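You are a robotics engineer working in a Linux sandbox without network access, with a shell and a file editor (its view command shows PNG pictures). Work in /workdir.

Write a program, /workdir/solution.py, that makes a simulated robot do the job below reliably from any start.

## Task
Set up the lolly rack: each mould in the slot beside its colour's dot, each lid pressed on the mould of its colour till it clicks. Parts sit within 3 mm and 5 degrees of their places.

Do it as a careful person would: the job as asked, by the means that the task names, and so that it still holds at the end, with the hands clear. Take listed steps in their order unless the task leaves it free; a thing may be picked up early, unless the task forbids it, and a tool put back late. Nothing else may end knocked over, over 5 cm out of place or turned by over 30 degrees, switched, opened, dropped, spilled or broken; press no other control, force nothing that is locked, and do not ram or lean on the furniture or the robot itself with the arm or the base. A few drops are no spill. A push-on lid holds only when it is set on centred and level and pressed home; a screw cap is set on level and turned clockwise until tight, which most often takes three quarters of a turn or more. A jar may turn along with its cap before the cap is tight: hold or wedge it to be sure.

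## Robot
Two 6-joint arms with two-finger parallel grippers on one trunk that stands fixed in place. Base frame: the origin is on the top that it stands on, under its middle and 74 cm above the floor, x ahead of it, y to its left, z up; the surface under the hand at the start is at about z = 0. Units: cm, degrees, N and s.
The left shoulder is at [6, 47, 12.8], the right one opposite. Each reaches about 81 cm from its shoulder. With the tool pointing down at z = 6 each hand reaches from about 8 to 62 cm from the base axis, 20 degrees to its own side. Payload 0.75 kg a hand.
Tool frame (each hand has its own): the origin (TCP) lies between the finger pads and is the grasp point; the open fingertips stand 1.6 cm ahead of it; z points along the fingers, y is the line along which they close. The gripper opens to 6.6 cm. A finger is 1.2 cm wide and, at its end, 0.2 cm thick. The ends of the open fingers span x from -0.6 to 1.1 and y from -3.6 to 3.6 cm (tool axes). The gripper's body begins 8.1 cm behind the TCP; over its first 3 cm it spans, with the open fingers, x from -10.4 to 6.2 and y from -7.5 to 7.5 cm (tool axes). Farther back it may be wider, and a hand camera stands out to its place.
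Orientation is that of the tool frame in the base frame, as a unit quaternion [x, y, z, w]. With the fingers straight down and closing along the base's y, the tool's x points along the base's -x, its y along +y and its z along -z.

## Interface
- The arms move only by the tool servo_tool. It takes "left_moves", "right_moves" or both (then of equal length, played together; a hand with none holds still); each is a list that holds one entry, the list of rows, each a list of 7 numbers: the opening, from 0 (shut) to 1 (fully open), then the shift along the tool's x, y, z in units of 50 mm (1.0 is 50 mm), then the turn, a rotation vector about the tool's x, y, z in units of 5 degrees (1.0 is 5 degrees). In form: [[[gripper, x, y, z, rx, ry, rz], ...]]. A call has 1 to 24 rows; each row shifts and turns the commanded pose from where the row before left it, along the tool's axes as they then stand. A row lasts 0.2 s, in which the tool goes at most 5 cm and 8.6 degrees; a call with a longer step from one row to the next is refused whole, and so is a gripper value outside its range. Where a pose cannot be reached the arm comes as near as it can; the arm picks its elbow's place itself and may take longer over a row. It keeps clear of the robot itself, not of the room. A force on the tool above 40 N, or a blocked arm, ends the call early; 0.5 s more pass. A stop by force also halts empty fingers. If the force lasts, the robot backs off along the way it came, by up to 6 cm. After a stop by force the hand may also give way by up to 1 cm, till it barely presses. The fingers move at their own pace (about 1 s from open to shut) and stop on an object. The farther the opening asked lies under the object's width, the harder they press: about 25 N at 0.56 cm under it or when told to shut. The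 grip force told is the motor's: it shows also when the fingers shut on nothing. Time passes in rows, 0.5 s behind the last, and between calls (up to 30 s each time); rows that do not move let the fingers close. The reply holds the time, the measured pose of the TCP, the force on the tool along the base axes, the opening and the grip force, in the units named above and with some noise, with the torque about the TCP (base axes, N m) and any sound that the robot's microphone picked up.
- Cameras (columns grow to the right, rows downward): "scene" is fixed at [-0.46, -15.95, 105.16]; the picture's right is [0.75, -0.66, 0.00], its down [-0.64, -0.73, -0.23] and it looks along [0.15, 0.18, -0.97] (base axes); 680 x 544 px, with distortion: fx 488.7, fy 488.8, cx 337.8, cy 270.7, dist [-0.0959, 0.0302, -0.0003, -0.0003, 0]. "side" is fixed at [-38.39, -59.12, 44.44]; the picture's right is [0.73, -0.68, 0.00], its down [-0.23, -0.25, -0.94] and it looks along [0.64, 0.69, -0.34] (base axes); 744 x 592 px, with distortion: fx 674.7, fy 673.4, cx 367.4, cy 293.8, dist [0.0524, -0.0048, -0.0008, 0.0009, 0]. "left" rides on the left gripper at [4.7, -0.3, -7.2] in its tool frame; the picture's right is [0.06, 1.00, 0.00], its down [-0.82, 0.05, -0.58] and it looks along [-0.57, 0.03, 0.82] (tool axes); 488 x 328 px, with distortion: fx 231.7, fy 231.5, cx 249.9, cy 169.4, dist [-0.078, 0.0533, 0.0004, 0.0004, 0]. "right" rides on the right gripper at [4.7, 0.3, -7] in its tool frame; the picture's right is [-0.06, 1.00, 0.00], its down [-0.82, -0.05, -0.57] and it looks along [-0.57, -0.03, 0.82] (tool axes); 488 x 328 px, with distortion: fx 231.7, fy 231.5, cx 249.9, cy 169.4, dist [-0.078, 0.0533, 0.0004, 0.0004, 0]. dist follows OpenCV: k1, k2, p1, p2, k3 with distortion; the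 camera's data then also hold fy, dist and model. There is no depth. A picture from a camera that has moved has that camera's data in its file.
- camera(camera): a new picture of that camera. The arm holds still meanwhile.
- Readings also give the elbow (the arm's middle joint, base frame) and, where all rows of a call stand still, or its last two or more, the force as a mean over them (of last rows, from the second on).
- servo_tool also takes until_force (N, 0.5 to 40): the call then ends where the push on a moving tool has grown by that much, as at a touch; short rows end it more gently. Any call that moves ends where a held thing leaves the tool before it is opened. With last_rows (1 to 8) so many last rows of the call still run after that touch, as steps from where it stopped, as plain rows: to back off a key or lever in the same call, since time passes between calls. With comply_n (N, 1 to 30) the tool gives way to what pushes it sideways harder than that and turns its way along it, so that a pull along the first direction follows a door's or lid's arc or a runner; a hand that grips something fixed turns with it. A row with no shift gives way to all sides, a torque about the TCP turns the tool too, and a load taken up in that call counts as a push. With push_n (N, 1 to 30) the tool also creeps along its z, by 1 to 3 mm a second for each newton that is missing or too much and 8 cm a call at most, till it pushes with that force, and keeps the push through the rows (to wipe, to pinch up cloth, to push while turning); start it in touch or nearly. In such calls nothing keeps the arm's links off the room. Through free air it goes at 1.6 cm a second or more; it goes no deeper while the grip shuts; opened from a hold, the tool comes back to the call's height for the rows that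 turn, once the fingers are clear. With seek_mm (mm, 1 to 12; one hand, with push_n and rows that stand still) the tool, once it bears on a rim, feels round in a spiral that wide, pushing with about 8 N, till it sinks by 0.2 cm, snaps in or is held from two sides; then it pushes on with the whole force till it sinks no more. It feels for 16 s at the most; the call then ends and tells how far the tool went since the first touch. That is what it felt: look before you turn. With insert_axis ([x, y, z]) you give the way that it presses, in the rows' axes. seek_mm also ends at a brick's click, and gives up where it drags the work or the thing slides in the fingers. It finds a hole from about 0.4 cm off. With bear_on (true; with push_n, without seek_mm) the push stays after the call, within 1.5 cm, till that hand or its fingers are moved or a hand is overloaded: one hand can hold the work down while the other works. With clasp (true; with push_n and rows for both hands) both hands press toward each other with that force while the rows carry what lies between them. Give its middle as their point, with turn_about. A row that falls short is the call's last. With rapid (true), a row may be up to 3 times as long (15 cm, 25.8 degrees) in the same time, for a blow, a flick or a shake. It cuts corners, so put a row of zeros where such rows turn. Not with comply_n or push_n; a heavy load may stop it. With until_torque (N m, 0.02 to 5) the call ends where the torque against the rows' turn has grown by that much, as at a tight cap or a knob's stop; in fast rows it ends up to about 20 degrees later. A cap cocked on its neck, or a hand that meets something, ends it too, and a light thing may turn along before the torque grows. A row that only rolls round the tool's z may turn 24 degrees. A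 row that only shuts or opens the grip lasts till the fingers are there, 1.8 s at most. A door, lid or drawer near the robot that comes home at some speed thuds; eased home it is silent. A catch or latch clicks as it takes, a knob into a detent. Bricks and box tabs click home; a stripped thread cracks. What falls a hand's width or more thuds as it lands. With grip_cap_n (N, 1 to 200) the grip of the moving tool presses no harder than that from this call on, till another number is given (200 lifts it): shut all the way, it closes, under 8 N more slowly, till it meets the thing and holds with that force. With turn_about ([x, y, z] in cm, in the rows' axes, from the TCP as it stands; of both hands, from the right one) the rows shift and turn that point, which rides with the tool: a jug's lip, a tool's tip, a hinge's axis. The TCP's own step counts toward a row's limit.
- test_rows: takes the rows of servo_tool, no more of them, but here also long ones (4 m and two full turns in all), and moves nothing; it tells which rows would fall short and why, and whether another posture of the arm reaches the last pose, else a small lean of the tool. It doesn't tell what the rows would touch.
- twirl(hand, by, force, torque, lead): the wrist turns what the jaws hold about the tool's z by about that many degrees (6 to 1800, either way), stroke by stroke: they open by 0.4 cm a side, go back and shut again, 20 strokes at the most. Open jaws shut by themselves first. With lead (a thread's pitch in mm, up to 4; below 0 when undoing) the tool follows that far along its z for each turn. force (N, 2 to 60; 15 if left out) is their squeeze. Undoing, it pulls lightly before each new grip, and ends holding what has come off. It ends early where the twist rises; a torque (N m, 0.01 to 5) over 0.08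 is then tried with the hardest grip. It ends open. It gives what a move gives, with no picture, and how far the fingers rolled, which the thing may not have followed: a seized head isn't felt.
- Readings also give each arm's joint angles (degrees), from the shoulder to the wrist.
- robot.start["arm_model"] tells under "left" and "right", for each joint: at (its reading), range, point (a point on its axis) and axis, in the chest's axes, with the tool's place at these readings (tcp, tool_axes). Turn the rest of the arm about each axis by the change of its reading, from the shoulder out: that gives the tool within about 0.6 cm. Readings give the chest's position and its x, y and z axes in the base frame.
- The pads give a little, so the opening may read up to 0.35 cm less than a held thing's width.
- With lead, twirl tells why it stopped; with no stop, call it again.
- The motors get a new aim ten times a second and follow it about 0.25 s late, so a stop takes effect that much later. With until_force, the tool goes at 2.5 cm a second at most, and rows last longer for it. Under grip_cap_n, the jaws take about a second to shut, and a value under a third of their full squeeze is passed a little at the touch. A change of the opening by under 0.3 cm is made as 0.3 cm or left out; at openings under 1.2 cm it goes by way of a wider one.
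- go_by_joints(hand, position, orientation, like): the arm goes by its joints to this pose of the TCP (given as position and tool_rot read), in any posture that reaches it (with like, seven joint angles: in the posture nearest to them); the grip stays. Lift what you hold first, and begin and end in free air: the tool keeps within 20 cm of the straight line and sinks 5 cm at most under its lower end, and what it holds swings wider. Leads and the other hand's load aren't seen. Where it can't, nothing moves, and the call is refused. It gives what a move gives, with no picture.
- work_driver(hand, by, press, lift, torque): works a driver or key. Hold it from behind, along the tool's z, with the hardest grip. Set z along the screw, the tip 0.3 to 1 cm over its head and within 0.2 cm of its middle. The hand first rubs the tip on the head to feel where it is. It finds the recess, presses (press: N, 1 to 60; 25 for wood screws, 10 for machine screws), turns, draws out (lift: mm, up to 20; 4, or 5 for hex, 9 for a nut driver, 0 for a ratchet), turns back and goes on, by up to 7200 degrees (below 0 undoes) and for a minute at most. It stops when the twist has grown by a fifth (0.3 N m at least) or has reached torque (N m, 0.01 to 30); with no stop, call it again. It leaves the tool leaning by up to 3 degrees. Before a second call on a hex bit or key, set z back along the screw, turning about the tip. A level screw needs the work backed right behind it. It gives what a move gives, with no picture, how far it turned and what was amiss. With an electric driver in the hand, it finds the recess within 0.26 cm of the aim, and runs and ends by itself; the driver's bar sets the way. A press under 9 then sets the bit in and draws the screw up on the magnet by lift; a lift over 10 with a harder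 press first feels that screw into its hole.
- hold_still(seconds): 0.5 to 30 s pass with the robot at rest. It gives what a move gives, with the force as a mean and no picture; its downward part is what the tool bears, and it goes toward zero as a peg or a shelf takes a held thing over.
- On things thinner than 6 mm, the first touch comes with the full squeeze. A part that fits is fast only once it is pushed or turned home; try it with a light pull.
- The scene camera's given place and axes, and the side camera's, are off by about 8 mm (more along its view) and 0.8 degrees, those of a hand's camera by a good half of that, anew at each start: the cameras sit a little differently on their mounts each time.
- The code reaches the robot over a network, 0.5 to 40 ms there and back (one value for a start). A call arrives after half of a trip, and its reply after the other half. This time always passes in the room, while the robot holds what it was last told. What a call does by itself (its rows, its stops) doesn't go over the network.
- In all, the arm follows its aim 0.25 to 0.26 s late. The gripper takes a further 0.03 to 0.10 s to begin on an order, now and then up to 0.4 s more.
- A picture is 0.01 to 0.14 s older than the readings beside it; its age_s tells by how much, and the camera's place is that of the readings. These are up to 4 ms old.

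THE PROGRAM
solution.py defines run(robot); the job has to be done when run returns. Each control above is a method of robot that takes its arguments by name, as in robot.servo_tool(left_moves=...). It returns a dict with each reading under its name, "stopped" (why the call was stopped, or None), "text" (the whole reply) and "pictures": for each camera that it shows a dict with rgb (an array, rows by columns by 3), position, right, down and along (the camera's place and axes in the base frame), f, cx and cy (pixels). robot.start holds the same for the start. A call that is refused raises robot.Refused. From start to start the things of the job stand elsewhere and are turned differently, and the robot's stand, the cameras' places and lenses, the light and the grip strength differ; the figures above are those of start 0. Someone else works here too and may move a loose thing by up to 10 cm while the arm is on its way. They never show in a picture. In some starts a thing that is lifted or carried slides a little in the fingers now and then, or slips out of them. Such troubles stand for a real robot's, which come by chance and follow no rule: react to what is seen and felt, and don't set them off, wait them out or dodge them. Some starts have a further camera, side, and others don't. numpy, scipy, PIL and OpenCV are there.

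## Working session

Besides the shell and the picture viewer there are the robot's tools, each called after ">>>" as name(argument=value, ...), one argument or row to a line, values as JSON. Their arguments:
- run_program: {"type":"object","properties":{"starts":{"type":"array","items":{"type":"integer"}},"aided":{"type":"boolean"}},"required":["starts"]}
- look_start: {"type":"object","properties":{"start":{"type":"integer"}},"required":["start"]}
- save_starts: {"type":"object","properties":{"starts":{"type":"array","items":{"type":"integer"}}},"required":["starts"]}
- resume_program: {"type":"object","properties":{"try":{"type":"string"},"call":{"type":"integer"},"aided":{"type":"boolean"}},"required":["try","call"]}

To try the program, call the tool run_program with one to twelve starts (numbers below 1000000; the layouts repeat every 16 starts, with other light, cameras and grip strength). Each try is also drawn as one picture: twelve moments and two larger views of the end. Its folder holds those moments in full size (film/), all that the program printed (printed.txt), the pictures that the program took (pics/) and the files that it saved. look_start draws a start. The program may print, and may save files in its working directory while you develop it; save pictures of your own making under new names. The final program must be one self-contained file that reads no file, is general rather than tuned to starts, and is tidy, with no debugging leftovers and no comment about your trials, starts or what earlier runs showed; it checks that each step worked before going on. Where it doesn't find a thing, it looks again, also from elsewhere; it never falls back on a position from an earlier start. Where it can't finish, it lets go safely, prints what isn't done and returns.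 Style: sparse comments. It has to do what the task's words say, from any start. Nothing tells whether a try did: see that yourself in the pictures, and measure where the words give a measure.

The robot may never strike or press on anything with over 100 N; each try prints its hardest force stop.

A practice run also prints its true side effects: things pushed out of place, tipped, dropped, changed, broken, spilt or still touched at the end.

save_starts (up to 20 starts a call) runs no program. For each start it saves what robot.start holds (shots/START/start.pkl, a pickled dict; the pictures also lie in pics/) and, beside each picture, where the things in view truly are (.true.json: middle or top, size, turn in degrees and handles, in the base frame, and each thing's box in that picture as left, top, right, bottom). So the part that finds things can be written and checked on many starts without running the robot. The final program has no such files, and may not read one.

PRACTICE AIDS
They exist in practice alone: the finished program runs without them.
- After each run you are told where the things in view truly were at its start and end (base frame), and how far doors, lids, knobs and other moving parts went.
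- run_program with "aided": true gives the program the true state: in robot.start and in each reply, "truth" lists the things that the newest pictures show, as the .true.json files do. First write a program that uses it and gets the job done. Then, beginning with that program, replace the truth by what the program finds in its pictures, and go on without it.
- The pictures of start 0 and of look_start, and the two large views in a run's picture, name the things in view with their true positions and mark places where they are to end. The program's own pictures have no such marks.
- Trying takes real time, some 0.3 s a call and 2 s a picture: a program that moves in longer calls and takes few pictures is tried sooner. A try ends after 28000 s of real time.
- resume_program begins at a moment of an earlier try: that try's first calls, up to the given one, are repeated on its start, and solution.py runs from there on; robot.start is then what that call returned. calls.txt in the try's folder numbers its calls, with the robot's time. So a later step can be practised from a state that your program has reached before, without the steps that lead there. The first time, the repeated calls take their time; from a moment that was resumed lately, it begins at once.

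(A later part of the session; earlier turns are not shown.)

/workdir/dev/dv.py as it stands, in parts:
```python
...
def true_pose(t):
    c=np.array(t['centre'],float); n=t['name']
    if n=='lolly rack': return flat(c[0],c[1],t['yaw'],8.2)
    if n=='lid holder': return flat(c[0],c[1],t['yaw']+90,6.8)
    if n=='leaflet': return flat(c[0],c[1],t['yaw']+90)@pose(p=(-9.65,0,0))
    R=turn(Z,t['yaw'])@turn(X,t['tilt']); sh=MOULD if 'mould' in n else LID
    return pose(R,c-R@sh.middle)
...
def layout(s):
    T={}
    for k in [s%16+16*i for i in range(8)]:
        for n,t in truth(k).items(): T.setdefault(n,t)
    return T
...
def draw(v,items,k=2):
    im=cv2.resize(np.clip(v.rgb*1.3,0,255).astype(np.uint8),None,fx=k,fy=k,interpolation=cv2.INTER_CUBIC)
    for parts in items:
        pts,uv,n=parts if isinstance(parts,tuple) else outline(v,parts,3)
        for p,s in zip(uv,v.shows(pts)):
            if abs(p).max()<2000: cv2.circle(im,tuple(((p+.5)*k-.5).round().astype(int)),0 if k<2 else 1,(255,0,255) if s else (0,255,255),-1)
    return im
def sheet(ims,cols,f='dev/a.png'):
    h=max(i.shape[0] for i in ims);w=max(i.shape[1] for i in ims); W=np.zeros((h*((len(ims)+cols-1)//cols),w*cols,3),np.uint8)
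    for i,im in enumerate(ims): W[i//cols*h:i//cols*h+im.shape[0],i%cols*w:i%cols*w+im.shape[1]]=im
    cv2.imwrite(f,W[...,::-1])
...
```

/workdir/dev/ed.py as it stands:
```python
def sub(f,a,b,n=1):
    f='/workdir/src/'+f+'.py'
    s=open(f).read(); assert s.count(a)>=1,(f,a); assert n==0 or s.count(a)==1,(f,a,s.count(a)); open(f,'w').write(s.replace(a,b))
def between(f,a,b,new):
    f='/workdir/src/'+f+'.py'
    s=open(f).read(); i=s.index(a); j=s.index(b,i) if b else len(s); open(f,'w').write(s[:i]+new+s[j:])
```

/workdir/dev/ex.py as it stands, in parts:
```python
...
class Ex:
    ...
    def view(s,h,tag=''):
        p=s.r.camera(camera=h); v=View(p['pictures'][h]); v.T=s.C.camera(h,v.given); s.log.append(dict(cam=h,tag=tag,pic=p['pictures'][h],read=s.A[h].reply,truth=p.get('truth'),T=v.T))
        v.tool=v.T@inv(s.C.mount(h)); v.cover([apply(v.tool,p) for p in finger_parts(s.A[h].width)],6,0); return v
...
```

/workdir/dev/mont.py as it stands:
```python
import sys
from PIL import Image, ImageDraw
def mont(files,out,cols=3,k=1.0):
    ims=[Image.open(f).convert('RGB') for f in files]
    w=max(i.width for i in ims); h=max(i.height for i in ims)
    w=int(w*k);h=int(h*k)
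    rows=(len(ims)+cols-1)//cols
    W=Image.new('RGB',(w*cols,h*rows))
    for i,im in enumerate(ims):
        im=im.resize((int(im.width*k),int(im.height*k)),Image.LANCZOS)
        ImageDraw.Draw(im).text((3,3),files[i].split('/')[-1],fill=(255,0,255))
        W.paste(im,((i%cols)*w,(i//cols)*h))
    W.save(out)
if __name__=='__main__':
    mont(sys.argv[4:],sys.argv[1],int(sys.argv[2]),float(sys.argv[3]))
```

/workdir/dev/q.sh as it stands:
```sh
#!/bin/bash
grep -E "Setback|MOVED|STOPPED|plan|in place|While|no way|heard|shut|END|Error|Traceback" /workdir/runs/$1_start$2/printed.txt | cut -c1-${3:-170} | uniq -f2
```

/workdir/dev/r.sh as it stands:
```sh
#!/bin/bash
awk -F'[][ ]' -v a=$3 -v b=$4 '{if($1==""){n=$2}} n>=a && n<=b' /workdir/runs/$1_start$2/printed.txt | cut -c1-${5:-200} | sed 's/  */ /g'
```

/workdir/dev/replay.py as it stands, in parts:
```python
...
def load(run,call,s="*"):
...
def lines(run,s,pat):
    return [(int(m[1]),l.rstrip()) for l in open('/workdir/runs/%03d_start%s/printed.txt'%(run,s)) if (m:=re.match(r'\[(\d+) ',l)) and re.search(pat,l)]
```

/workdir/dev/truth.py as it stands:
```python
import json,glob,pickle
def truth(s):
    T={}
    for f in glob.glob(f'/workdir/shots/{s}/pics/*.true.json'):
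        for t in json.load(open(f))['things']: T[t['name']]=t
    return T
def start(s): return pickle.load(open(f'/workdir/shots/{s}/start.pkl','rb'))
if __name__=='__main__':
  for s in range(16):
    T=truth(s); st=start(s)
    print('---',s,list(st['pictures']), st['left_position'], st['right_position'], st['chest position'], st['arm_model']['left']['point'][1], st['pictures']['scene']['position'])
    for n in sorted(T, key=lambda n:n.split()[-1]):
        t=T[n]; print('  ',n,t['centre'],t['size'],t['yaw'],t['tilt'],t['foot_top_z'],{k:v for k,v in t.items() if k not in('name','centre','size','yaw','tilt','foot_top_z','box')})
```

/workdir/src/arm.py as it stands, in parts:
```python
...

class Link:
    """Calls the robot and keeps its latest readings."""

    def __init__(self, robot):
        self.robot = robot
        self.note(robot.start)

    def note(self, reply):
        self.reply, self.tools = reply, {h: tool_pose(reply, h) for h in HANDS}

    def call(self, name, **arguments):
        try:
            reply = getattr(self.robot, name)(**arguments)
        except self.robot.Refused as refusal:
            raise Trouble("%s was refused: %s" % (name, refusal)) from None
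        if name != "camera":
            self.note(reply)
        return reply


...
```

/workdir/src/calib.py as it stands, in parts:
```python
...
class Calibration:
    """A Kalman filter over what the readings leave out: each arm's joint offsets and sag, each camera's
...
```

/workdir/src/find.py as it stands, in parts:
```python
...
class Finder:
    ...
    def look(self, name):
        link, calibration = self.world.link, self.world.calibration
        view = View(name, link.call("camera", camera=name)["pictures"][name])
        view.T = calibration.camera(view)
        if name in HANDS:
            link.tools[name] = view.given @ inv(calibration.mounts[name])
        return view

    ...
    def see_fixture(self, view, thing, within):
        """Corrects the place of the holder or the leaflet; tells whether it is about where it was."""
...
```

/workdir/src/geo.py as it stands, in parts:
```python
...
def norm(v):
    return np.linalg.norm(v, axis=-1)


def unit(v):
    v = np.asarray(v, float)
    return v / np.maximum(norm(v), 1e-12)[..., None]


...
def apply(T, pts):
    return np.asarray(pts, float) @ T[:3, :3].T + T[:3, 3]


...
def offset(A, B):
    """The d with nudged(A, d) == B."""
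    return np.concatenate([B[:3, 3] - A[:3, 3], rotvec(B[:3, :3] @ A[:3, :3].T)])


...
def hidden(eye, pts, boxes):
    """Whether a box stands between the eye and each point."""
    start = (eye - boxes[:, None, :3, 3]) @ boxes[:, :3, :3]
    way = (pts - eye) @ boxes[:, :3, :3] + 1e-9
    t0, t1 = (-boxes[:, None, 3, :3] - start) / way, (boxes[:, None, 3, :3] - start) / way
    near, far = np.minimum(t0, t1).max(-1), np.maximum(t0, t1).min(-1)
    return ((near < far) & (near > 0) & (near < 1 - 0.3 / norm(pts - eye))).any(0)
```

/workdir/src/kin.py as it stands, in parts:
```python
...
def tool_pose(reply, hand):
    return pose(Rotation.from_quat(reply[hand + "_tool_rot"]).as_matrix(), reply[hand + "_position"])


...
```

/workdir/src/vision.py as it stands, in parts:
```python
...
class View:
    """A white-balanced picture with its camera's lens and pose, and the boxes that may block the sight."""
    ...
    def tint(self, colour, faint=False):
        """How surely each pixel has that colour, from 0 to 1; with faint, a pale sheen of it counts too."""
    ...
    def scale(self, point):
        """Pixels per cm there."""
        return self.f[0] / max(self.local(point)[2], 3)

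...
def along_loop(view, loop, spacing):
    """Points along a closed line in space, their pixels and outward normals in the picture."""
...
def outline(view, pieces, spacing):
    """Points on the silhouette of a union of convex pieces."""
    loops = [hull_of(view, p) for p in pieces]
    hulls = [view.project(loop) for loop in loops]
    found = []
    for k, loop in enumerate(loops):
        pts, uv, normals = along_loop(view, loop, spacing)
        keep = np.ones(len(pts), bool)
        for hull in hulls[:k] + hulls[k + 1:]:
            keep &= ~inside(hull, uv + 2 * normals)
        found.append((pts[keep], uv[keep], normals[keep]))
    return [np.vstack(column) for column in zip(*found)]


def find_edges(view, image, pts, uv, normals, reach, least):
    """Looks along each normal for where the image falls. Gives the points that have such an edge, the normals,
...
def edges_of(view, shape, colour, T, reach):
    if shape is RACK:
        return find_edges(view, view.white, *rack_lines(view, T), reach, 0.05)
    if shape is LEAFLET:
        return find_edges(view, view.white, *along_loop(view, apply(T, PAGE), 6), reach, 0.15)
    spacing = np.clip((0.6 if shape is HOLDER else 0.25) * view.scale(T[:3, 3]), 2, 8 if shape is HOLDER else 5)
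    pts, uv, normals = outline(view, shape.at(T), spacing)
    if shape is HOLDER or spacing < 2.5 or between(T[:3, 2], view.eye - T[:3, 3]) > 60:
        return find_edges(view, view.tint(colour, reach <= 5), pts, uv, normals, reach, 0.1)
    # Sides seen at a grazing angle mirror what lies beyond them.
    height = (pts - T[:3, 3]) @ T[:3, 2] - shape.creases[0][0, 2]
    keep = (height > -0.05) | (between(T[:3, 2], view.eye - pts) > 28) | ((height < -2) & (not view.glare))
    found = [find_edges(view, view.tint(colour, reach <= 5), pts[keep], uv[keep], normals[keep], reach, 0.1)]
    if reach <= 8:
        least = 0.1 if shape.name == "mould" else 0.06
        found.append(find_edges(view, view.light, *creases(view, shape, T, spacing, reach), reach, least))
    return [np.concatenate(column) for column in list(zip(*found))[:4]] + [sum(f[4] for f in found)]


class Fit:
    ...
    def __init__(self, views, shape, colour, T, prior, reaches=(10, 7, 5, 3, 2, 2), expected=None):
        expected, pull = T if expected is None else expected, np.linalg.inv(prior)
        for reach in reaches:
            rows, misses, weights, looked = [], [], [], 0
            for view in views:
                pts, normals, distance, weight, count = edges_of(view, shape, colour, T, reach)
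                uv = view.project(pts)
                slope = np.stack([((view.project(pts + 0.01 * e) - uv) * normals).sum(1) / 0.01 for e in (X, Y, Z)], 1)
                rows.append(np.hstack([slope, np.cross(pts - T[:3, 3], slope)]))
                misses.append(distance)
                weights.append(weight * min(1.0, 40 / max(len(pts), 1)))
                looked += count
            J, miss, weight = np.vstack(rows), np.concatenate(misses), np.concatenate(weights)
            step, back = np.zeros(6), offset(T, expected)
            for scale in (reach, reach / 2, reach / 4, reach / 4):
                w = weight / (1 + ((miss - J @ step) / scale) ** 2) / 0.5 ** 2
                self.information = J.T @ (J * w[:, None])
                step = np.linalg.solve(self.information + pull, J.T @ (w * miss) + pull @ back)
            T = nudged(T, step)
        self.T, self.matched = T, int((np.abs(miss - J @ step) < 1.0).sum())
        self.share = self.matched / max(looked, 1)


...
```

```bash
cd /workdir; dev/r.sh 016 24 384 445 150 | grep -v -E "survey" | head -70
```

```text
[384 606s] plan green lid fit
[387 613s] rack left True share 1.00 n 38 moved [ 0.06 0.06 -0.01 0.01 0.03 0.09]
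[387 613s] held green lid q 0.69 w 1.66 change [-0.07 0.01 0.21 -0.52 0.02 -0.29] vs Hx36 [ 0.1 0.05 0.19 -0.51 -0.47 -0.98] true [28.0, -14.
[388 615s] down z 18.1 F [-2.1 4.5 -2.7] off [ 0.1 0.07 0.07 0.09 -0.15 0.05]
[389 617s] down z 17.2 F [-2.7 3.8 -2. ] off [-0.04 0.08 -0.11 0.27 0.18 0.01]
[390 619s] down z 14.2 F [ 0.1 1.2 -1.1] off [-0.01 0.04 -0.34 0.14 0.23 0.01]
[391 619s] rack left True share 0.59 n 48 moved [-0.03 0.37 0.23 -0.38 -0.19 -0.56]
[391 619s] held green lid q 0.59 w 1.89 change [ 0.01 0.03 -0.02 0.43 0.02 0.37] vs Hx36 [ 0.11 0.08 0.17 -0.08 -0.45 -0.61] true [28.1, -14.
[396 627s] settle 5 calls [ 0.02 -0.26 -0.19] -> [ 0.03 -0.05 -0.05 -0.14 0.34 -0.19]
[397 627s] rack left True share 0.64 n 53 moved [-0.05 0.21 0.09 -0.04 -0.2 -0.2 ]
[397 627s] held green lid q 0.60 w 1.89 change [0.01 0.01 0.01 0.01 0.01 0.04] vs Hx36 [ 0.12 0.08 0.18 -0.07 -0.44 -0.57] true [28.1, -13.9, 10.
[398 630s] down z 13.1 F [ 0. 2.1 -0.1] off [ 0.03 0.15 -0.24 0.07 0.25 0.09]
[399 631s] lean 5 F [0.18 0.37 0.32] off [ 0.1 0.22 0.01 0.42 -0.02 -0.17] h 0.07
[400 633s] lean 9 F [ 2.42 -1.92 7.23] off [ 0.09 0.18 -0.02 0.25 0.06 0.06] h 0.05
[401 634s] lean 13 F [ 1.45 -0.35 9.52] off [ 0.1 0.2 -0.01 0.17 0.19 0.19] h 0.04
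[402 635s] lean 17 F [-0.09 0.59 9.05] off [0.07 0.27 0. 0.36 0.32 0.07] h 0.04
[403 637s] lean 21 F [ 1.5 -2.65 14.08] off [ 0.05 0.27 -0.01 0.32 0.14 0.04] h 0.03
[404 638s] lean 25 F [ 1.95 -3.44 17.41] off [ 0.02 0.28 -0.01 0.27 0.19 -0.06] h 0.02
[405 639s] lean 29 F [ 2.29 -4.94 20.71] off [ 0.01 0.28 -0.01 0.27 0.19 -0.06] h 0.01
[406 641s] lean 33 F [ 2.43 -4.9 22.62] off [ 0. 0.29 0. 0.35 0.27 -0.09] h 0.01
[407 642s] lean 37 F [ 3.24 -6.32 25.98] off [-0.01 0.3 -0.01 0.35 0.27 -0.09] h 0.00
[408 643s] lean 41 F [ 3.76 -8.44 28.96] off [-0.02 0.29 -0.01 0.35 0.27 -0.09] h -0.01
[409 645s] lean 45 F [ 4.79 -10.98 31.74] off [-0.02 0.23 -0.06 0.17 0.14 0.03] h -0.07
[410 646s] lean 49 F [ 4.64 -9.27 32.64] off [-0.02 0.24 -0.01 0.17 0.25 -0.17] h -0.08
[411 648s] lean 0 F [-2.22 4.35 -1.13] off [ 0.05 -0.01 0.64 -0.1 -0.1 -0.04] h 0.56
[415 656s] held green lid q 0.84 w 1.89 change [ 0.05 -0. -0.19 0.27 2.53 0.4 ] vs Hx36 [ 0.17 0.08 -0.01 0.19 2.09 -0.17] true [23.3, 52.1
[418 663s] rack left False share 0.00 n 0 moved [0. 0. 0. 0. 0. 0.]
Setback with the green lid: the rack is not where it was.
[424 672s] held green lid q 0.84 w 1.89 change [ 0. 0. -0.01 -0.02 0.11 0.03] vs Hx36 [ 0.17 0.09 -0.02 0.17 2.2 -0.13] true [23.1, 52.0
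[426 672s] rack scene True share 0.94 n 159 moved [ 0.01 -0.09 0. 0.08 -0.06 0.06]
[426 672s] plan green lid fit
[429 680s] rack left False share 1.00 n 3 moved [ 0.01 0.06 -0.04 0.02 0.03 0.08]
Setback with the green lid: the rack is not where it was.
[436 690s] held green lid q 0.83 w 1.89 change [ 0. 0. -0. -0.08 0.04 -0.08] vs Hx36 [ 0.18 0.09 -0.02 0.09 2.24 -0.21] true [23.4, 51.8
[438 691s] rack scene True share 1.00 n 135 moved [-0.02 0.03 0.06 0.03 -0.07 0.03]
[438 691s] plan green lid fit
[441 698s] rack left False share 1.00 n 8 moved [-0.02 0.06 -0.04 0.03 0.07 0.12]
Setback with the green lid: the rack is not where it was.
```

```bash
cd /workdir; dev/q.sh 016 22 | grep -E "lid|MOVED|snap" | cut -c1-130; dev/r.sh 016 22 415 428 150 | head -30
```

```text
[317 496s] plan blue lid pick R Tx90 roll13 > hand over L Hx14 > fit
[330 517s] plan blue lid hand over L Hx14 > fit
[353 556s] plan blue lid fit
[402 626s]     heard: snap
The blue lid is in place.
[412 641s] plan green lid pick R Hx105 > hand over L Ty120 > hand over R Hy7 > fit
[416 650s] plan green lid pick R Tx-140 > hand over L Hx7 > fit
[425 664s]    !!MOVED lid holder [27.8, -28.7, 3.4] -> [27.2, -28.9, 3.4] -79.0 0
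[435 674s] plan green lid hand over L Hx7 > fit
[464 720s] plan green lid fit
[490 757s]     heard: snap
The green lid is in place.
[498 768s] plan yellow lid pick R Tx75 > hand over L Hx28 > fit
[522 803s] plan yellow lid hand over L Hx28 > fit
[545 838s] plan yellow lid fit
Setback with the yellow lid: it does not go home.
[654 994s] plan yellow lid fit
[703 1059s]     heard: snap
The yellow lid is in place.
[713 1073s] plan red lid pick R Tx-120 > hand over L Hx21 > fit
[729 1092s] plan red lid hand over L Hx21 > fit
[748 1121s] plan red lid fit
Setback with the red lid: it does not go home.
[887 1320s] plan red lid fit
[969 1435s]     heard: snap
The red lid is in place.
[416 650s] locate green lid q 0.85 (array([ 39.67, -34.45, 1.52]), 102) 0.63 true [39.7, -33.5, 1.8] yaw -35.0 tilt 103
[416 650s] holder True share 0.85 [-1.47 -0.64 0.06 -0.01 0.04 -0.18]
[416 650s] leaflet False share 0.00 [0. 0. 0. 0. 0. 0.]
[416 650s] plan green lid pick R Tx-140 > hand over L Hx7 > fit
[420 658s] see green lid q 0.80 [-0.14 -0.12 -0.1 0.62 -0.6 -0.13] 
[420 658s] holder True share 0.61 [-0.07 -0.08 0.03 0. -0.01 0.12]
[420 658s] leaflet False share 1.00 [0. 0. 0. 0. 0. 0.]
[422 660s] see green lid q 0.80 [-0.03 0.04 0.01 -1.06 0.24 -0.24] 
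[424 662s] see green lid q 0.81 [ 0.02 -0.04 -0.02 -0.75 -0.14 -0.11] 
[425 664s] !!MOVED lid holder [27.8, -28.7, 3.4] -> [27.2, -28.9, 3.4] -79.0 0
[428 668s] settle 3 calls [ 0.13 -0.1 -0.18] -> [-0.14 -0.03 -0.17 0.05 0. 0.04]
```

```bash
cd /workdir/dev; cat > se5.py <<'E'
from replay import *
np.set_printoptions(suppress=True,linewidth=200,precision=2)
A=[];B=[];G=[]
for s in (21,24,13,2,7,9,15,22,30,16,4,12):
  d='/workdir/runs/016_start%d'%s
  st=pickle.load(open(d+'/start.pkl','rb')); C=Calibration(st)
  calls=sorted(int(x[:-4]) for x in os.listdir(d+'/st'))
  fs=sorted((x for x in glob.glob(d+'/pics/*.json') if '/000_' not in x and 'true' not in x),key=lambda x:int(x.split('/')[-1].split('_')[0]))
  down={c:np.array(re.search(r'off \[(.*)\]',l)[1].split(),float) for c,l in lines(16,s,r'down z')}
  for c,f in zip(calls,fs):
    name=f.split('_')[-1][:-5]
    if name=='scene' or c+1 not in down: continue
    data=json.load(open(f)); data=data.get('camera',data) if isinstance(data.get('camera'),dict) else data
    data['rgb']=np.zeros((8,8,3))
    rep=pickle.load(open(d+'/st/%03d.pkl'%c,'rb'))['reply']
    R=tool_pose(rep,name); T=View(name,data).given@inv(C.mounts[name])
    A.append(T[:3,3]-R[:3,3]); B.append(down[c+1][:3]); G.append(s*2+(name=='left'))
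A=np.array(A);B=np.array(B);G=np.array(G)
print(len(A),A.std(0),B.mean(0),B.std(0),(A*(B-B.mean(0))).sum(0)/(A*A).sum(0))
for g in set(G): A[G==g]-=A[G==g].mean(0); B[G==g]-=B[G==g].mean(0)
print(len(A),A.std(0),B.mean(0),B.std(0),(A*(B-B.mean(0))).sum(0)/(A*A).sum(0))
E
python3 se5.py; cd ..; o=runs/016_start22/ov; python3 dev/mont.py dev/a.png 3 0.7 $o/412_scene.jpg $o/416_right.jpg $o/420_right.jpg;  dev/r.sh 016 22 545 660 150 | grep -E "rack|lean (5|25)|down" | head -50
```

```text
200 [0.06 0.08 0.02] [-0.    0.   -0.04] [0.07 0.08 0.23] [-0.34 -0.17 -0.46]
200 [0.03 0.03 0.02] [0. 0. 0.] [0.06 0.07 0.2 ] [-0.45  0.22 -0.91]
[547 841s] rack left True share 1.00 n 22 moved [-0.02 0.06 -0.04 0.01 0.07 0.13]
[549 844s] rack left True share 1.00 n 76 moved [ 0.04 0. 0.02 0.33 0.27 -0.15]
[550 846s] down z 17.8 F [-0.8 0.9 -1.2] off [ 0.11 0.03 -0.34 0.41 -0.07 0.06]
[551 847s] down z 16.9 F [ 0.3 -1.3 -0.2] off [-0.02 0.1 -0.05 0.17 -0.08 -0.18]
[552 850s] down z 13.9 F [-0.1 -0.7 -0.9] off [ 0.05 0.08 0.09 -0.02 0.12 -0.21]
[553 850s] rack left True share 0.71 n 83 moved [-0.07 0.33 0.18 -0.9 0.34 -0.82]
[561 859s] rack left True share 0.83 n 81 moved [-0.06 0.25 0.16 -0.81 0.33 -0.67]
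[563 862s] rack left True share 0.83 n 82 moved [-0.06 0.2 0.12 -0.78 0.37 -0.63]
[564 864s] down z 12.9 F [-1.6 0.8 -0.1] off [-0.06 -0.06 0.2 -0.39 -0.12 -0.13]
[565 865s] lean 5 F [ 0.12 -2.8 6.17] off [-0.05 -0.01 0.1 -0.31 -0.09 -0.3 ] h 0.50
[570 872s] lean 25 F [-0.28 -1.37 15.7 ] off [-0.1 0.19 0.04 0.36 -0.32 -0.58] h 0.44
[581 893s] rack left True share 1.00 n 30 moved [ 0.03 0.05 -0. -0. 0.01 0.64]
[583 895s] rack left True share 0.99 n 77 moved [ 0.07 -0.07 -0.04 0.35 0.22 -0.21]
[584 897s] down z 18.1 F [ 0.6 -3.3 0.6] off [-0.01 -0.04 -0.34 0.38 0. 0.04]
[585 899s] down z 17.2 F [ 0.8 -3.6 1.1] off [ 0.05 0.07 0.03 -0.11 -0.01 0.13]
[586 902s] down z 14.2 F [-0.2 1.4 -0.6] off [ 0.11 0.02 0.01 -0.06 0.05 0.09]
[587 902s] rack left True share 0.72 n 85 moved [-0.07 0.26 0.12 -0.92 0.43 -0.85]
[594 910s] rack left True share 0.70 n 84 moved [-0.07 0.19 0.16 -0.76 0.39 -0.78]
[595 911s] down z 13.3 F [ 1.9 -6.6 4. ] off [ 0.02 -0.01 0.09 -0.32 -0.08 -0.28]
[596 913s] lean 5 F [ 0.4 -2.67 5.82] off [-0.02 0.06 0.02 -0.07 -0.12 -0.19] h 0.41
[601 919s] lean 25 F [ 0.74 -3.3 15.09] off [-0.09 0.2 -0.02 0.44 -0.2 -0.51] h 0.35
[612 940s] rack left True share 1.00 n 62 moved [ 0.11 -0.13 -0.08 0.25 0.29 0.17]
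[614 942s] rack left True share 0.88 n 91 moved [-0.06 -0.01 -0.06 0.2 -0.21 0.37]
[615 944s] down z 18.0 F [ 0.6 -2.7 -0.3] off [ 0.14 -0.1 -0.28 -0.02 -0.1 0.13]
[616 946s] down z 17.1 F [ 0. -1.4 -0.2] off [ 0.07 -0.11 -0.24 -0.1 0.05 -0.22]
[617 948s] down z 14.1 F [ 0.5 -1.4 -0.8] off [ 0.25 -0.06 -0.09 -0.07 -0.22 -0.12]
[618 948s] rack left True share 0.76 n 91 moved [-0.08 0.25 0.09 -1.04 0.43 -0.9 ]
[626 958s] rack left True share 0.88 n 78 moved [ 0.03 -0.1 -0.09 0.03 0.04 0.26]
[632 965s] rack left True share 0.73 n 89 moved [-0.01 0.13 0.06 -0.87 0.33 -0.69]
[633 967s] down z 13.1 F [ 0.3 -0.3 1.3] off [ 0.05 -0.05 0.1 -0.17 -0.06 -0.06]
[634 968s] lean 5 F [ 1.15 -4.49 7.07] off [ 0.05 -0.03 -0.01 -0.24 -0.07 -0.38] h 0.39
[639 974s] lean 25 F [ 1.23 -4.07 17.92] off [ 0.02 0.08 -0. -0.08 -0.41 -0.48] h 0.40
[654 994s] rack scene True share 0.92 n 181 moved [ 0.02 -0.09 0.06 0.02 0.04 0.18]
[657 1001s] rack left True share 0.91 n 92 moved [-0.02 0.03 -0.07 0.17 -0.14 0.36]
[658 1003s] down z 17.9 F [ 0.7 -2.2 0.3] off [ 0.11 0.11 -0.18 0.04 -0.19 0.21]
[659 1005s] down z 17.0 F [ 0.3 -0.7 -0.2] off [-0.01 0.08 -0.1 0.14 -0.05 -0.22]
[660 1007s] down z 14.0 F [ 0.3 -1.4 -0.1] off [ 0.16 0.19 -0.06 -0.13 -0.05 0.05]Traceback (most recent call last):
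  File "/workdir/dev/mont.py", line 15, in <module>
    mont(sys.argv[4:],sys.argv[1],int(sys.argv[2]),float(sys.argv[3]))
    ~~~~^^^^^^^^^^^^^^^^^^^^^^^^^^^^^^^^^^^^^^^^^^^^^^^^^^^^^^^^^^^^^^
  File "/workdir/dev/mont.py", line 4, in mont
    ims=[Image.open(f).convert('RGB') for f in files]
         ~~~~~~~~~~^^^
    fp = builtins.open(filename, "rb")
FileNotFoundError: [Errno 2] No such file or directory: 'runs/016_start22/ov/412_scene.jpg'
```

View /workdir/dev/a.png

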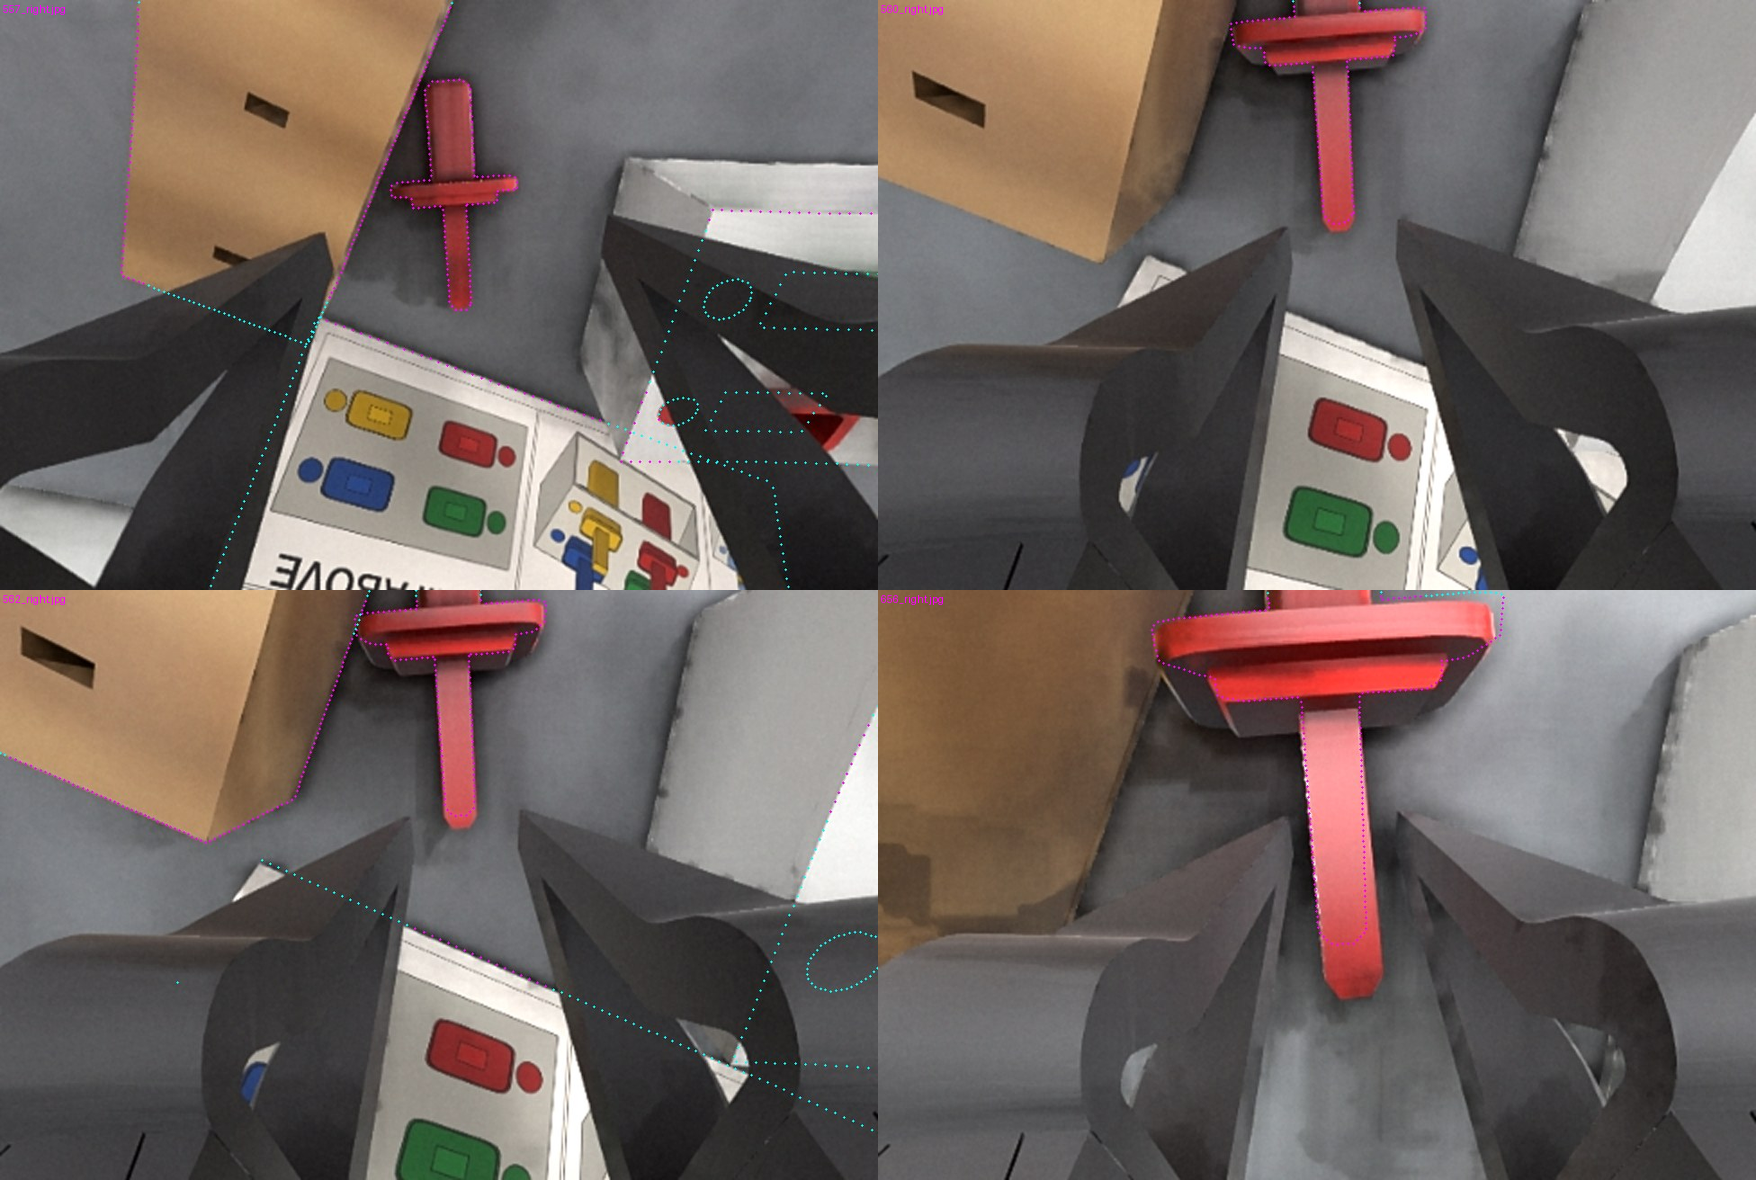

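```bash
cd /workdir; o=runs/016_start22/ov; python3 dev/mont.py dev/a.png 2 0.95 $o/553_left.jpg runs/016_start24/ov/391_left.jpg $o/416_right.jpg $o/420_right.jpg
```

```text
(no output)
```

View /workdir/dev/a.png

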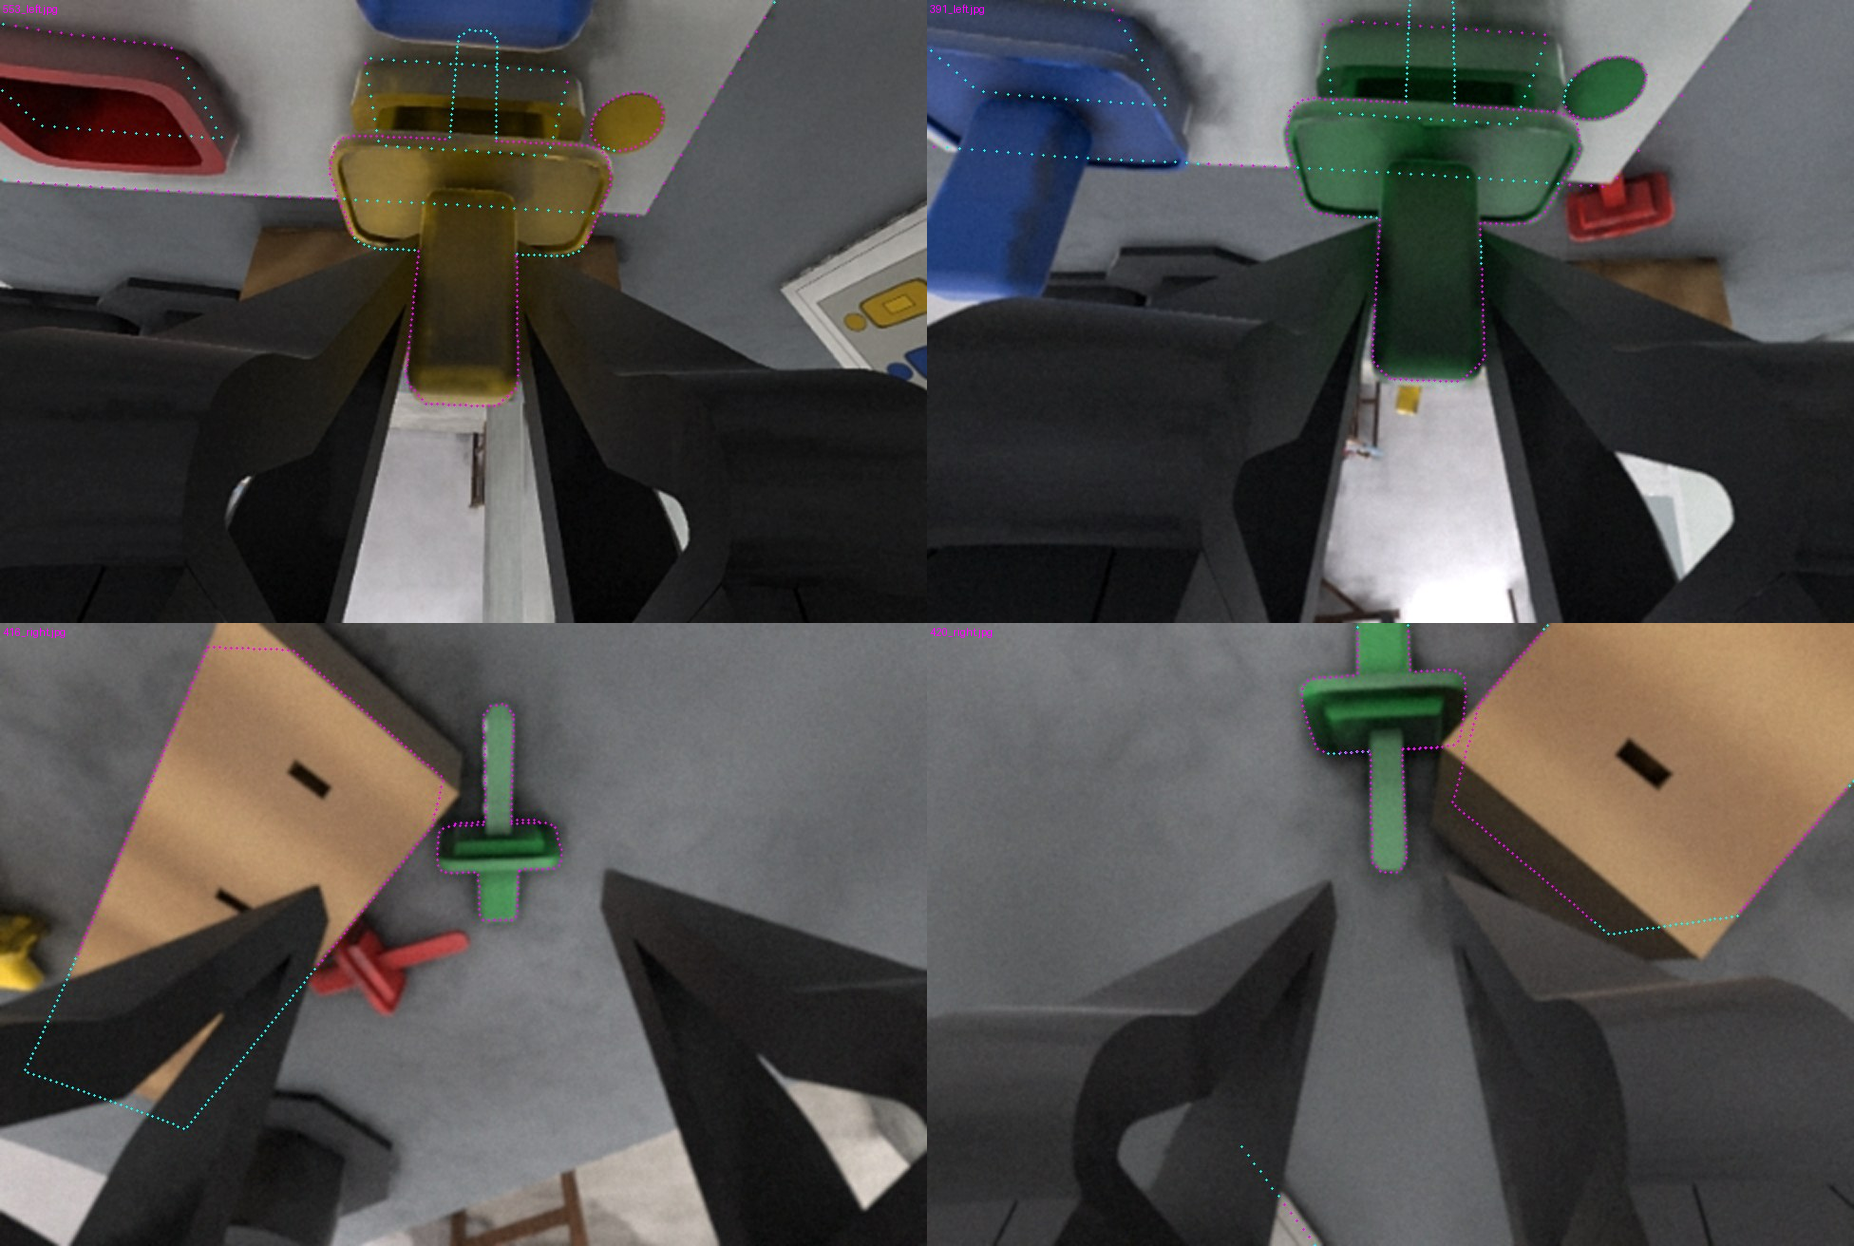

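```bash
cd /workdir/dev; cp -r ../src /tmp/src16; cat > /tmp/e1.py <<'E'
import sys; sys.path.insert(0,'/workdir/dev')
from ed import *
# skew
between('arm','class Link:','    def call(','''class Link:
    """Calls the robot and keeps its latest readings."""

    def __init__(self, robot):
        self.robot, self.skew = robot, {h: np.eye(4) for h in HANDS}
        self.note(robot.start)

    def note(self, reply):
        self.reply, self.tools = reply, {h: tool_pose(reply, h) @ self.skew[h] for h in HANDS}

    def agree(self, hand, tool):
        """Makes the readings of a tool's pose agree with the one that goes with a picture."""
        self.skew[hand] = inv(tool_pose(self.reply, hand)) @ tool
        self.note(self.reply)

''')
sub('find','link.tools[name] = view.given @ inv(calibration.mounts[name])','link.agree(name, view.given @ inv(calibration.mounts[name]))')
# rack lines under collars
sub('vision','''    return [np.vstack(column) for column in zip(*found)]


def creases''','''    pts, uv, normals = (np.vstack(column) for column in zip(*found))
    keep = ~hidden(view.eye, pts + 0.5 * unit(pts - view.eye), view.blockers)  # also what a collar only just covers
    return pts[keep], uv[keep], normals[keep]


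def creases''')
sub('vision','''    spacing = np.clip((0.6 if shape is HOLDER else 0.25) * view.scale(T[:3, 3]), 2, 8 if shape is HOLDER else 5)
    pts, uv, normals = outline(view, shape.at(T), spacing)
    if shape is HOLDER or spacing < 2.5 or''','''    if shape is HOLDER:
        top = along_loop(view, shape.at(T)[0][:4], np.clip(0.6 * view.scale(T[:3, 3]), 2, 8))
        return find_edges(view, view.light + 0.7 * view.tint(colour), *top, reach, 0.12)
    spacing = np.clip(0.25 * view.scale(T[:3, 3]), 2, 5)
    pts, uv, normals = outline(view, shape.at(T), spacing)
    if spacing < 2.5 or''')
sub('vision','''        self.share = self.matched / max(looked, 1)''','''        self.looked, self.share = looked, self.matched / max(looked, 1)''')
E
python3 /tmp/e1.py; cat dv.py | head -60; cat > ho1.py <<'E'
import sys
from replay import *
np.set_printoptions(suppress=True,linewidth=200,precision=2)
ims=[]
for s in (22,21,24,13,2,7,9,15,30,16,4,12):
    cs=[c for c,l in lines(16,s,r'holder (True|False)')]
    out=[]
    for c in cs:
        J,W,v=load(16,c,s)
        if v.name=='scene': continue
        T0=W.holder.T.copy(); ok=J.finder.see_fixture(v,W.holder,0.5)
        out.append('%d:%s'%(c,offset(T0,W.holder.T)[:2].round(1) if ok else '-'))
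    print(s,' '.join(out))
E
python3 ho1.py; grep -c "holder" ../runs/016_start22/printed.txt
```

```text
import sys,pickle,json,time; sys.path[:0]=['/workdir/src','/workdir/dev']
from plan import *
from truth import truth,start
np.set_printoptions(suppress=True,linewidth=220,precision=2)
def true_pose(t):
    c=np.array(t['centre'],float); n=t['name']
    if n=='lolly rack': return flat(c[0],c[1],t['yaw'],8.2)
    if n=='lid holder': return flat(c[0],c[1],t['yaw']+90,6.8)
    if n=='leaflet': return flat(c[0],c[1],t['yaw']+90)@pose(p=(-9.65,0,0))
    R=turn(Z,t['yaw'])@turn(X,t['tilt']); sh=MOULD if 'mould' in n else LID
    return pose(R,c-R@sh.middle)
def named(W):
    d={'lolly rack':W.rack,'lid holder':W.holder,'leaflet':W.leaflet}; d.update({str(p):p for p in W.parts}); return d
def layout(s):
    T={}
    for k in [s%16+16*i for i in range(8)]:
        for n,t in truth(k).items(): T.setdefault(n,t)
    return T
class Fake:
    def __init__(s,st): s.start=st
def true_world(s):
    W=World(Fake(start(s)))
    for n,t in layout(s).items():
        if n in named(W): named(W)[n].T=true_pose(t)
    W.dots=dict(blue=(1,1),green=(-1,1),red=(-1,-1),yellow=(1,-1)); return W
def draw(v,items,k=2):
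    im=cv2.resize(np.clip(v.rgb*1.3,0,255).astype(np.uint8),None,fx=k,fy=k,interpolation=cv2.INTER_CUBIC)
    for parts in items:
        pts,uv,n=parts if isinstance(parts,tuple) else outline(v,parts,3)
        for p,s in zip(uv,v.shows(pts)):
            if abs(p).max()<2000: cv2.circle(im,tuple(((p+.5)*k-.5).round().astype(int)),0 if k<2 else 1,(255,0,255) if s else (0,255,255),-1)
    return im
def sheet(ims,cols,f='dev/a.png'):
    h=max(i.shape[0] for i in ims);w=max(i.shape[1] for i in ims); W=np.zeros((h*((len(ims)+cols-1)//cols),w*cols,3),np.uint8)
    for i,im in enumerate(ims): W[i//cols*h:i//cols*h+im.shape[0],i%cols*w:i%cols*w+im.shape[1]]=im
    cv2.imwrite(f,W[...,::-1])
def show(steps):
    if steps is None: return 'NONE'
    return ' > '.join('%s %s %s%s%d'%(k,a.hand[0].upper(),'H' if g.head else 'T','x' if g.across else 'y',g.pitch) if k!='fit' else 'fit' for k,a,g,d in steps)
22 282:[-0.  -0.5] 285:[0.2 0.1] 320:[-0.1 -0.1] 323:- 416:[-0.  -0.4] 420:[ 0.1 -0.1] 502:[0.1 0. ] 508:[-0.   0.1] 716:[ 0.  -0.5] 719:[-0.1 -0.1]
21 374:- 377:- 427:- 430:- 494:[-1.   0.4] 499:[ 0.  -0.1] 557:[-0.1  0.2] 562:[-0.  -0.1] 572:[-0.7  0.2] 577:[ 0.3 -0.1] 587:[-0.7  0.2] 592:[ 0.3 -0.1] 602:[-0.8  0.3] 607:[ 0.4 -0. ] 617:[-0.4  0.2] 622:[ 0.2 -0.1] 632:[-0.6  0.2] 639:[ 0.4 -0.1]
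24 176:[ 0.1 -0.1] 179:[-0.1  0.1] 313:[ 0.  -0.1] 316:[0. 0.] 352:[0.5 0.8] 355:- 457:[ 0.1 -0.1] 460:[-0. -0.] 496:[ 0.2 -0.1] 499:[0.1 0. ]
13 187:[0.3 0.3] 190:[-0.1 -0.2] 248:[-0.1  0.2] 251:- 337:[-0.2 -0.9] 340:- 390:[-0.3  0.2] 393:-
2 371:- 374:- 425:[-0.2 -0.4] 428:- 480:- 485:- 538:[-0.4 -0.1] 541:[-0.  -0.1]
7 225:- 228:- 282:[-0.2  1. ] 285:- 353:[-0.1  0.1] 356:[-0.   0.1] 415:[-0.4  0.1] 418:[-0.5  0.1]
9 175:[ 0.2 -0.1] 178:[ 0.2 -0. ] 240:[ 0.3 -0.1] 243:[-0. -0.] 280:- 283:- 332:[ 0.1 -0.3] 335:[ 0. -0.] 383:- 386:-
15 195:[-0.3 -1.1] 197:- 202:[ 0. -0.] 253:[ 0.5 -0.4] 256:[0.4 0.5] 334:[-0.4 -0.1] 337:- 502:[ 0.1 -0.3] 505:-
30 263:[-0.1  0.1] 268:[0.1 0. ] 304:[-0.  0.] 307:- 382:- 385:- 444:[-0.1  0. ] 447:[ 0.2 -0.1]
16 195:[-0.1 -0.1] 198:- 243:- 246:- 304:[-0.3  0.6] 307:[ 0. -0.] 360:[ 0.  -0.2] 363:[ 0. -0.]
4 389:[ 0. -0.] 395:[ 0.  -0.1] 462:[ 0.6 -0.4] 468:[ 0.2 -0.2] 521:[ 0.2 -0.4] 524:- 585:[ 0.4 -0.2] 599:[0.3 0.5]
12 196:[-0.1  1.1] 198:- 203:- 375:[-0.3 -0. ] 378:[-0.2 -0.1] 438:[0.1 0.1] 441:[-0.  0.] 504:- 507:-
11
```

```bash
cd /workdir/dev; cat > ho1.py <<'E'
import sys
if len(sys.argv)>1:
    sys.path.insert(0,sys.argv[1]); import job
from replay import *
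np.set_printoptions(suppress=True,linewidth=200,precision=2)
E=[];ims=[]
for s in (22,21,24,13,2,7,9,15,30,16,4,12):
    H=true_pose(layout(s)['lid holder'])
    out=[]
    for c,l in lines(16,s,r'locate .* lid q 0.[89].*true'):
        J,W,v=load(16,c,s)
        est=np.array(re.search(r'array\(\[(.*?)\]',l)[1].split(','),float); tr=np.array(re.search(r'true \[(.*?)\]',l)[1].split(','),float)
        loc=np.clip(apply(inv(H),tr),(-11.8,-4,0),(11.8,4,0)); 
        if norm((apply(H,loc)-tr)[:2])>9 or (s==22 and c>420): continue
        def err(T):
            T=T if gap(T,H)[1]<90 else T@HALF_TURN
            return norm(((apply(T,loc)-est)-(apply(H,loc)-tr))[:2])
        e0=err(W.holder.T); ok=J.finder.see_fixture(v,W.holder,0.5); e1=err(W.holder.T)
        out.append('%d:%.1f>%s'%(c,e0,'%.1f'%e1 if ok else '-')); E.append((e0,e1))
        if e1>0.55: ims.append(draw(v,[along_loop(v,HOLDER.at(W.holder.T)[0][:4],4)],1))
    print(s,' '.join(out))
E=np.array(E); print(E.mean(0),E.max(0)); ims and sheet(ims,4,'a.png')
E
python3 ho1.py /tmp/src16; python3 ho1.py
```

```text
22 320:0.1>0.1 412:0.5>0.1 416:0.5>1.3
21 427:0.2>- 494:0.3>0.2 557:0.3>0.1 572:0.3>0.3 587:0.3>0.3 602:0.2>0.3 617:0.3>0.1 632:0.2>0.4
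24 313:0.1>0.0 352:0.2>1.2
13 187:0.4>0.2 248:0.2>0.1 337:0.1>0.1 390:0.3>0.1
2 425:0.4>0.2 538:0.3>0.0
7 282:0.2>0.0 353:0.1>0.0 415:0.1>0.0
9 175:0.1>0.0 240:0.3>0.1 332:0.3>0.1
15 197:0.1>0.1 253:0.4>0.2 334:0.3>0.1 502:0.3>0.0
30 263:0.1>0.0 304:0.2>0.1 444:0.2>0.1
16 195:0.1>0.1 243:0.2>0.1 304:0.0>0.1
4 389:0.1>0.1 462:0.6>0.1 521:0.3>0.1 585:0.3>0.1 599:0.2>0.1
12 375:0.2>0.0 438:0.1>0.0
[0.24 0.16] [0.55 1.28]
22 320:0.1>0.0 412:0.5>0.1 416:0.5>0.2
21 427:0.2>- 494:0.3>1.1 557:0.3>0.4 572:0.3>1.0 587:0.3>1.0 602:0.2>1.0 617:0.3>0.6 632:0.2>0.8
24 313:0.1>0.0 352:0.2>1.0
13 187:0.4>0.6 248:0.2>0.1 337:0.1>1.0 390:0.3>0.0
2 425:0.4>0.4 538:0.3>0.1
7 282:0.2>1.0 353:0.1>0.2 415:0.1>0.4
9 175:0.1>0.1 240:0.3>0.1 332:0.3>0.1
15 197:0.1>- 253:0.4>0.2 334:0.3>0.5 502:0.3>0.1
30 263:0.1>0.1 304:0.2>0.2 444:0.2>0.1
16 195:0.1>0.0 243:0.2>- 304:0.0>0.6
4 389:0.1>0.1 462:0.6>0.1 521:0.3>0.2 585:0.3>0.1 599:0.2>0.7
12 375:0.2>0.2 438:0.1>0.0
[0.24 0.36] [0.55 1.1 ]
```

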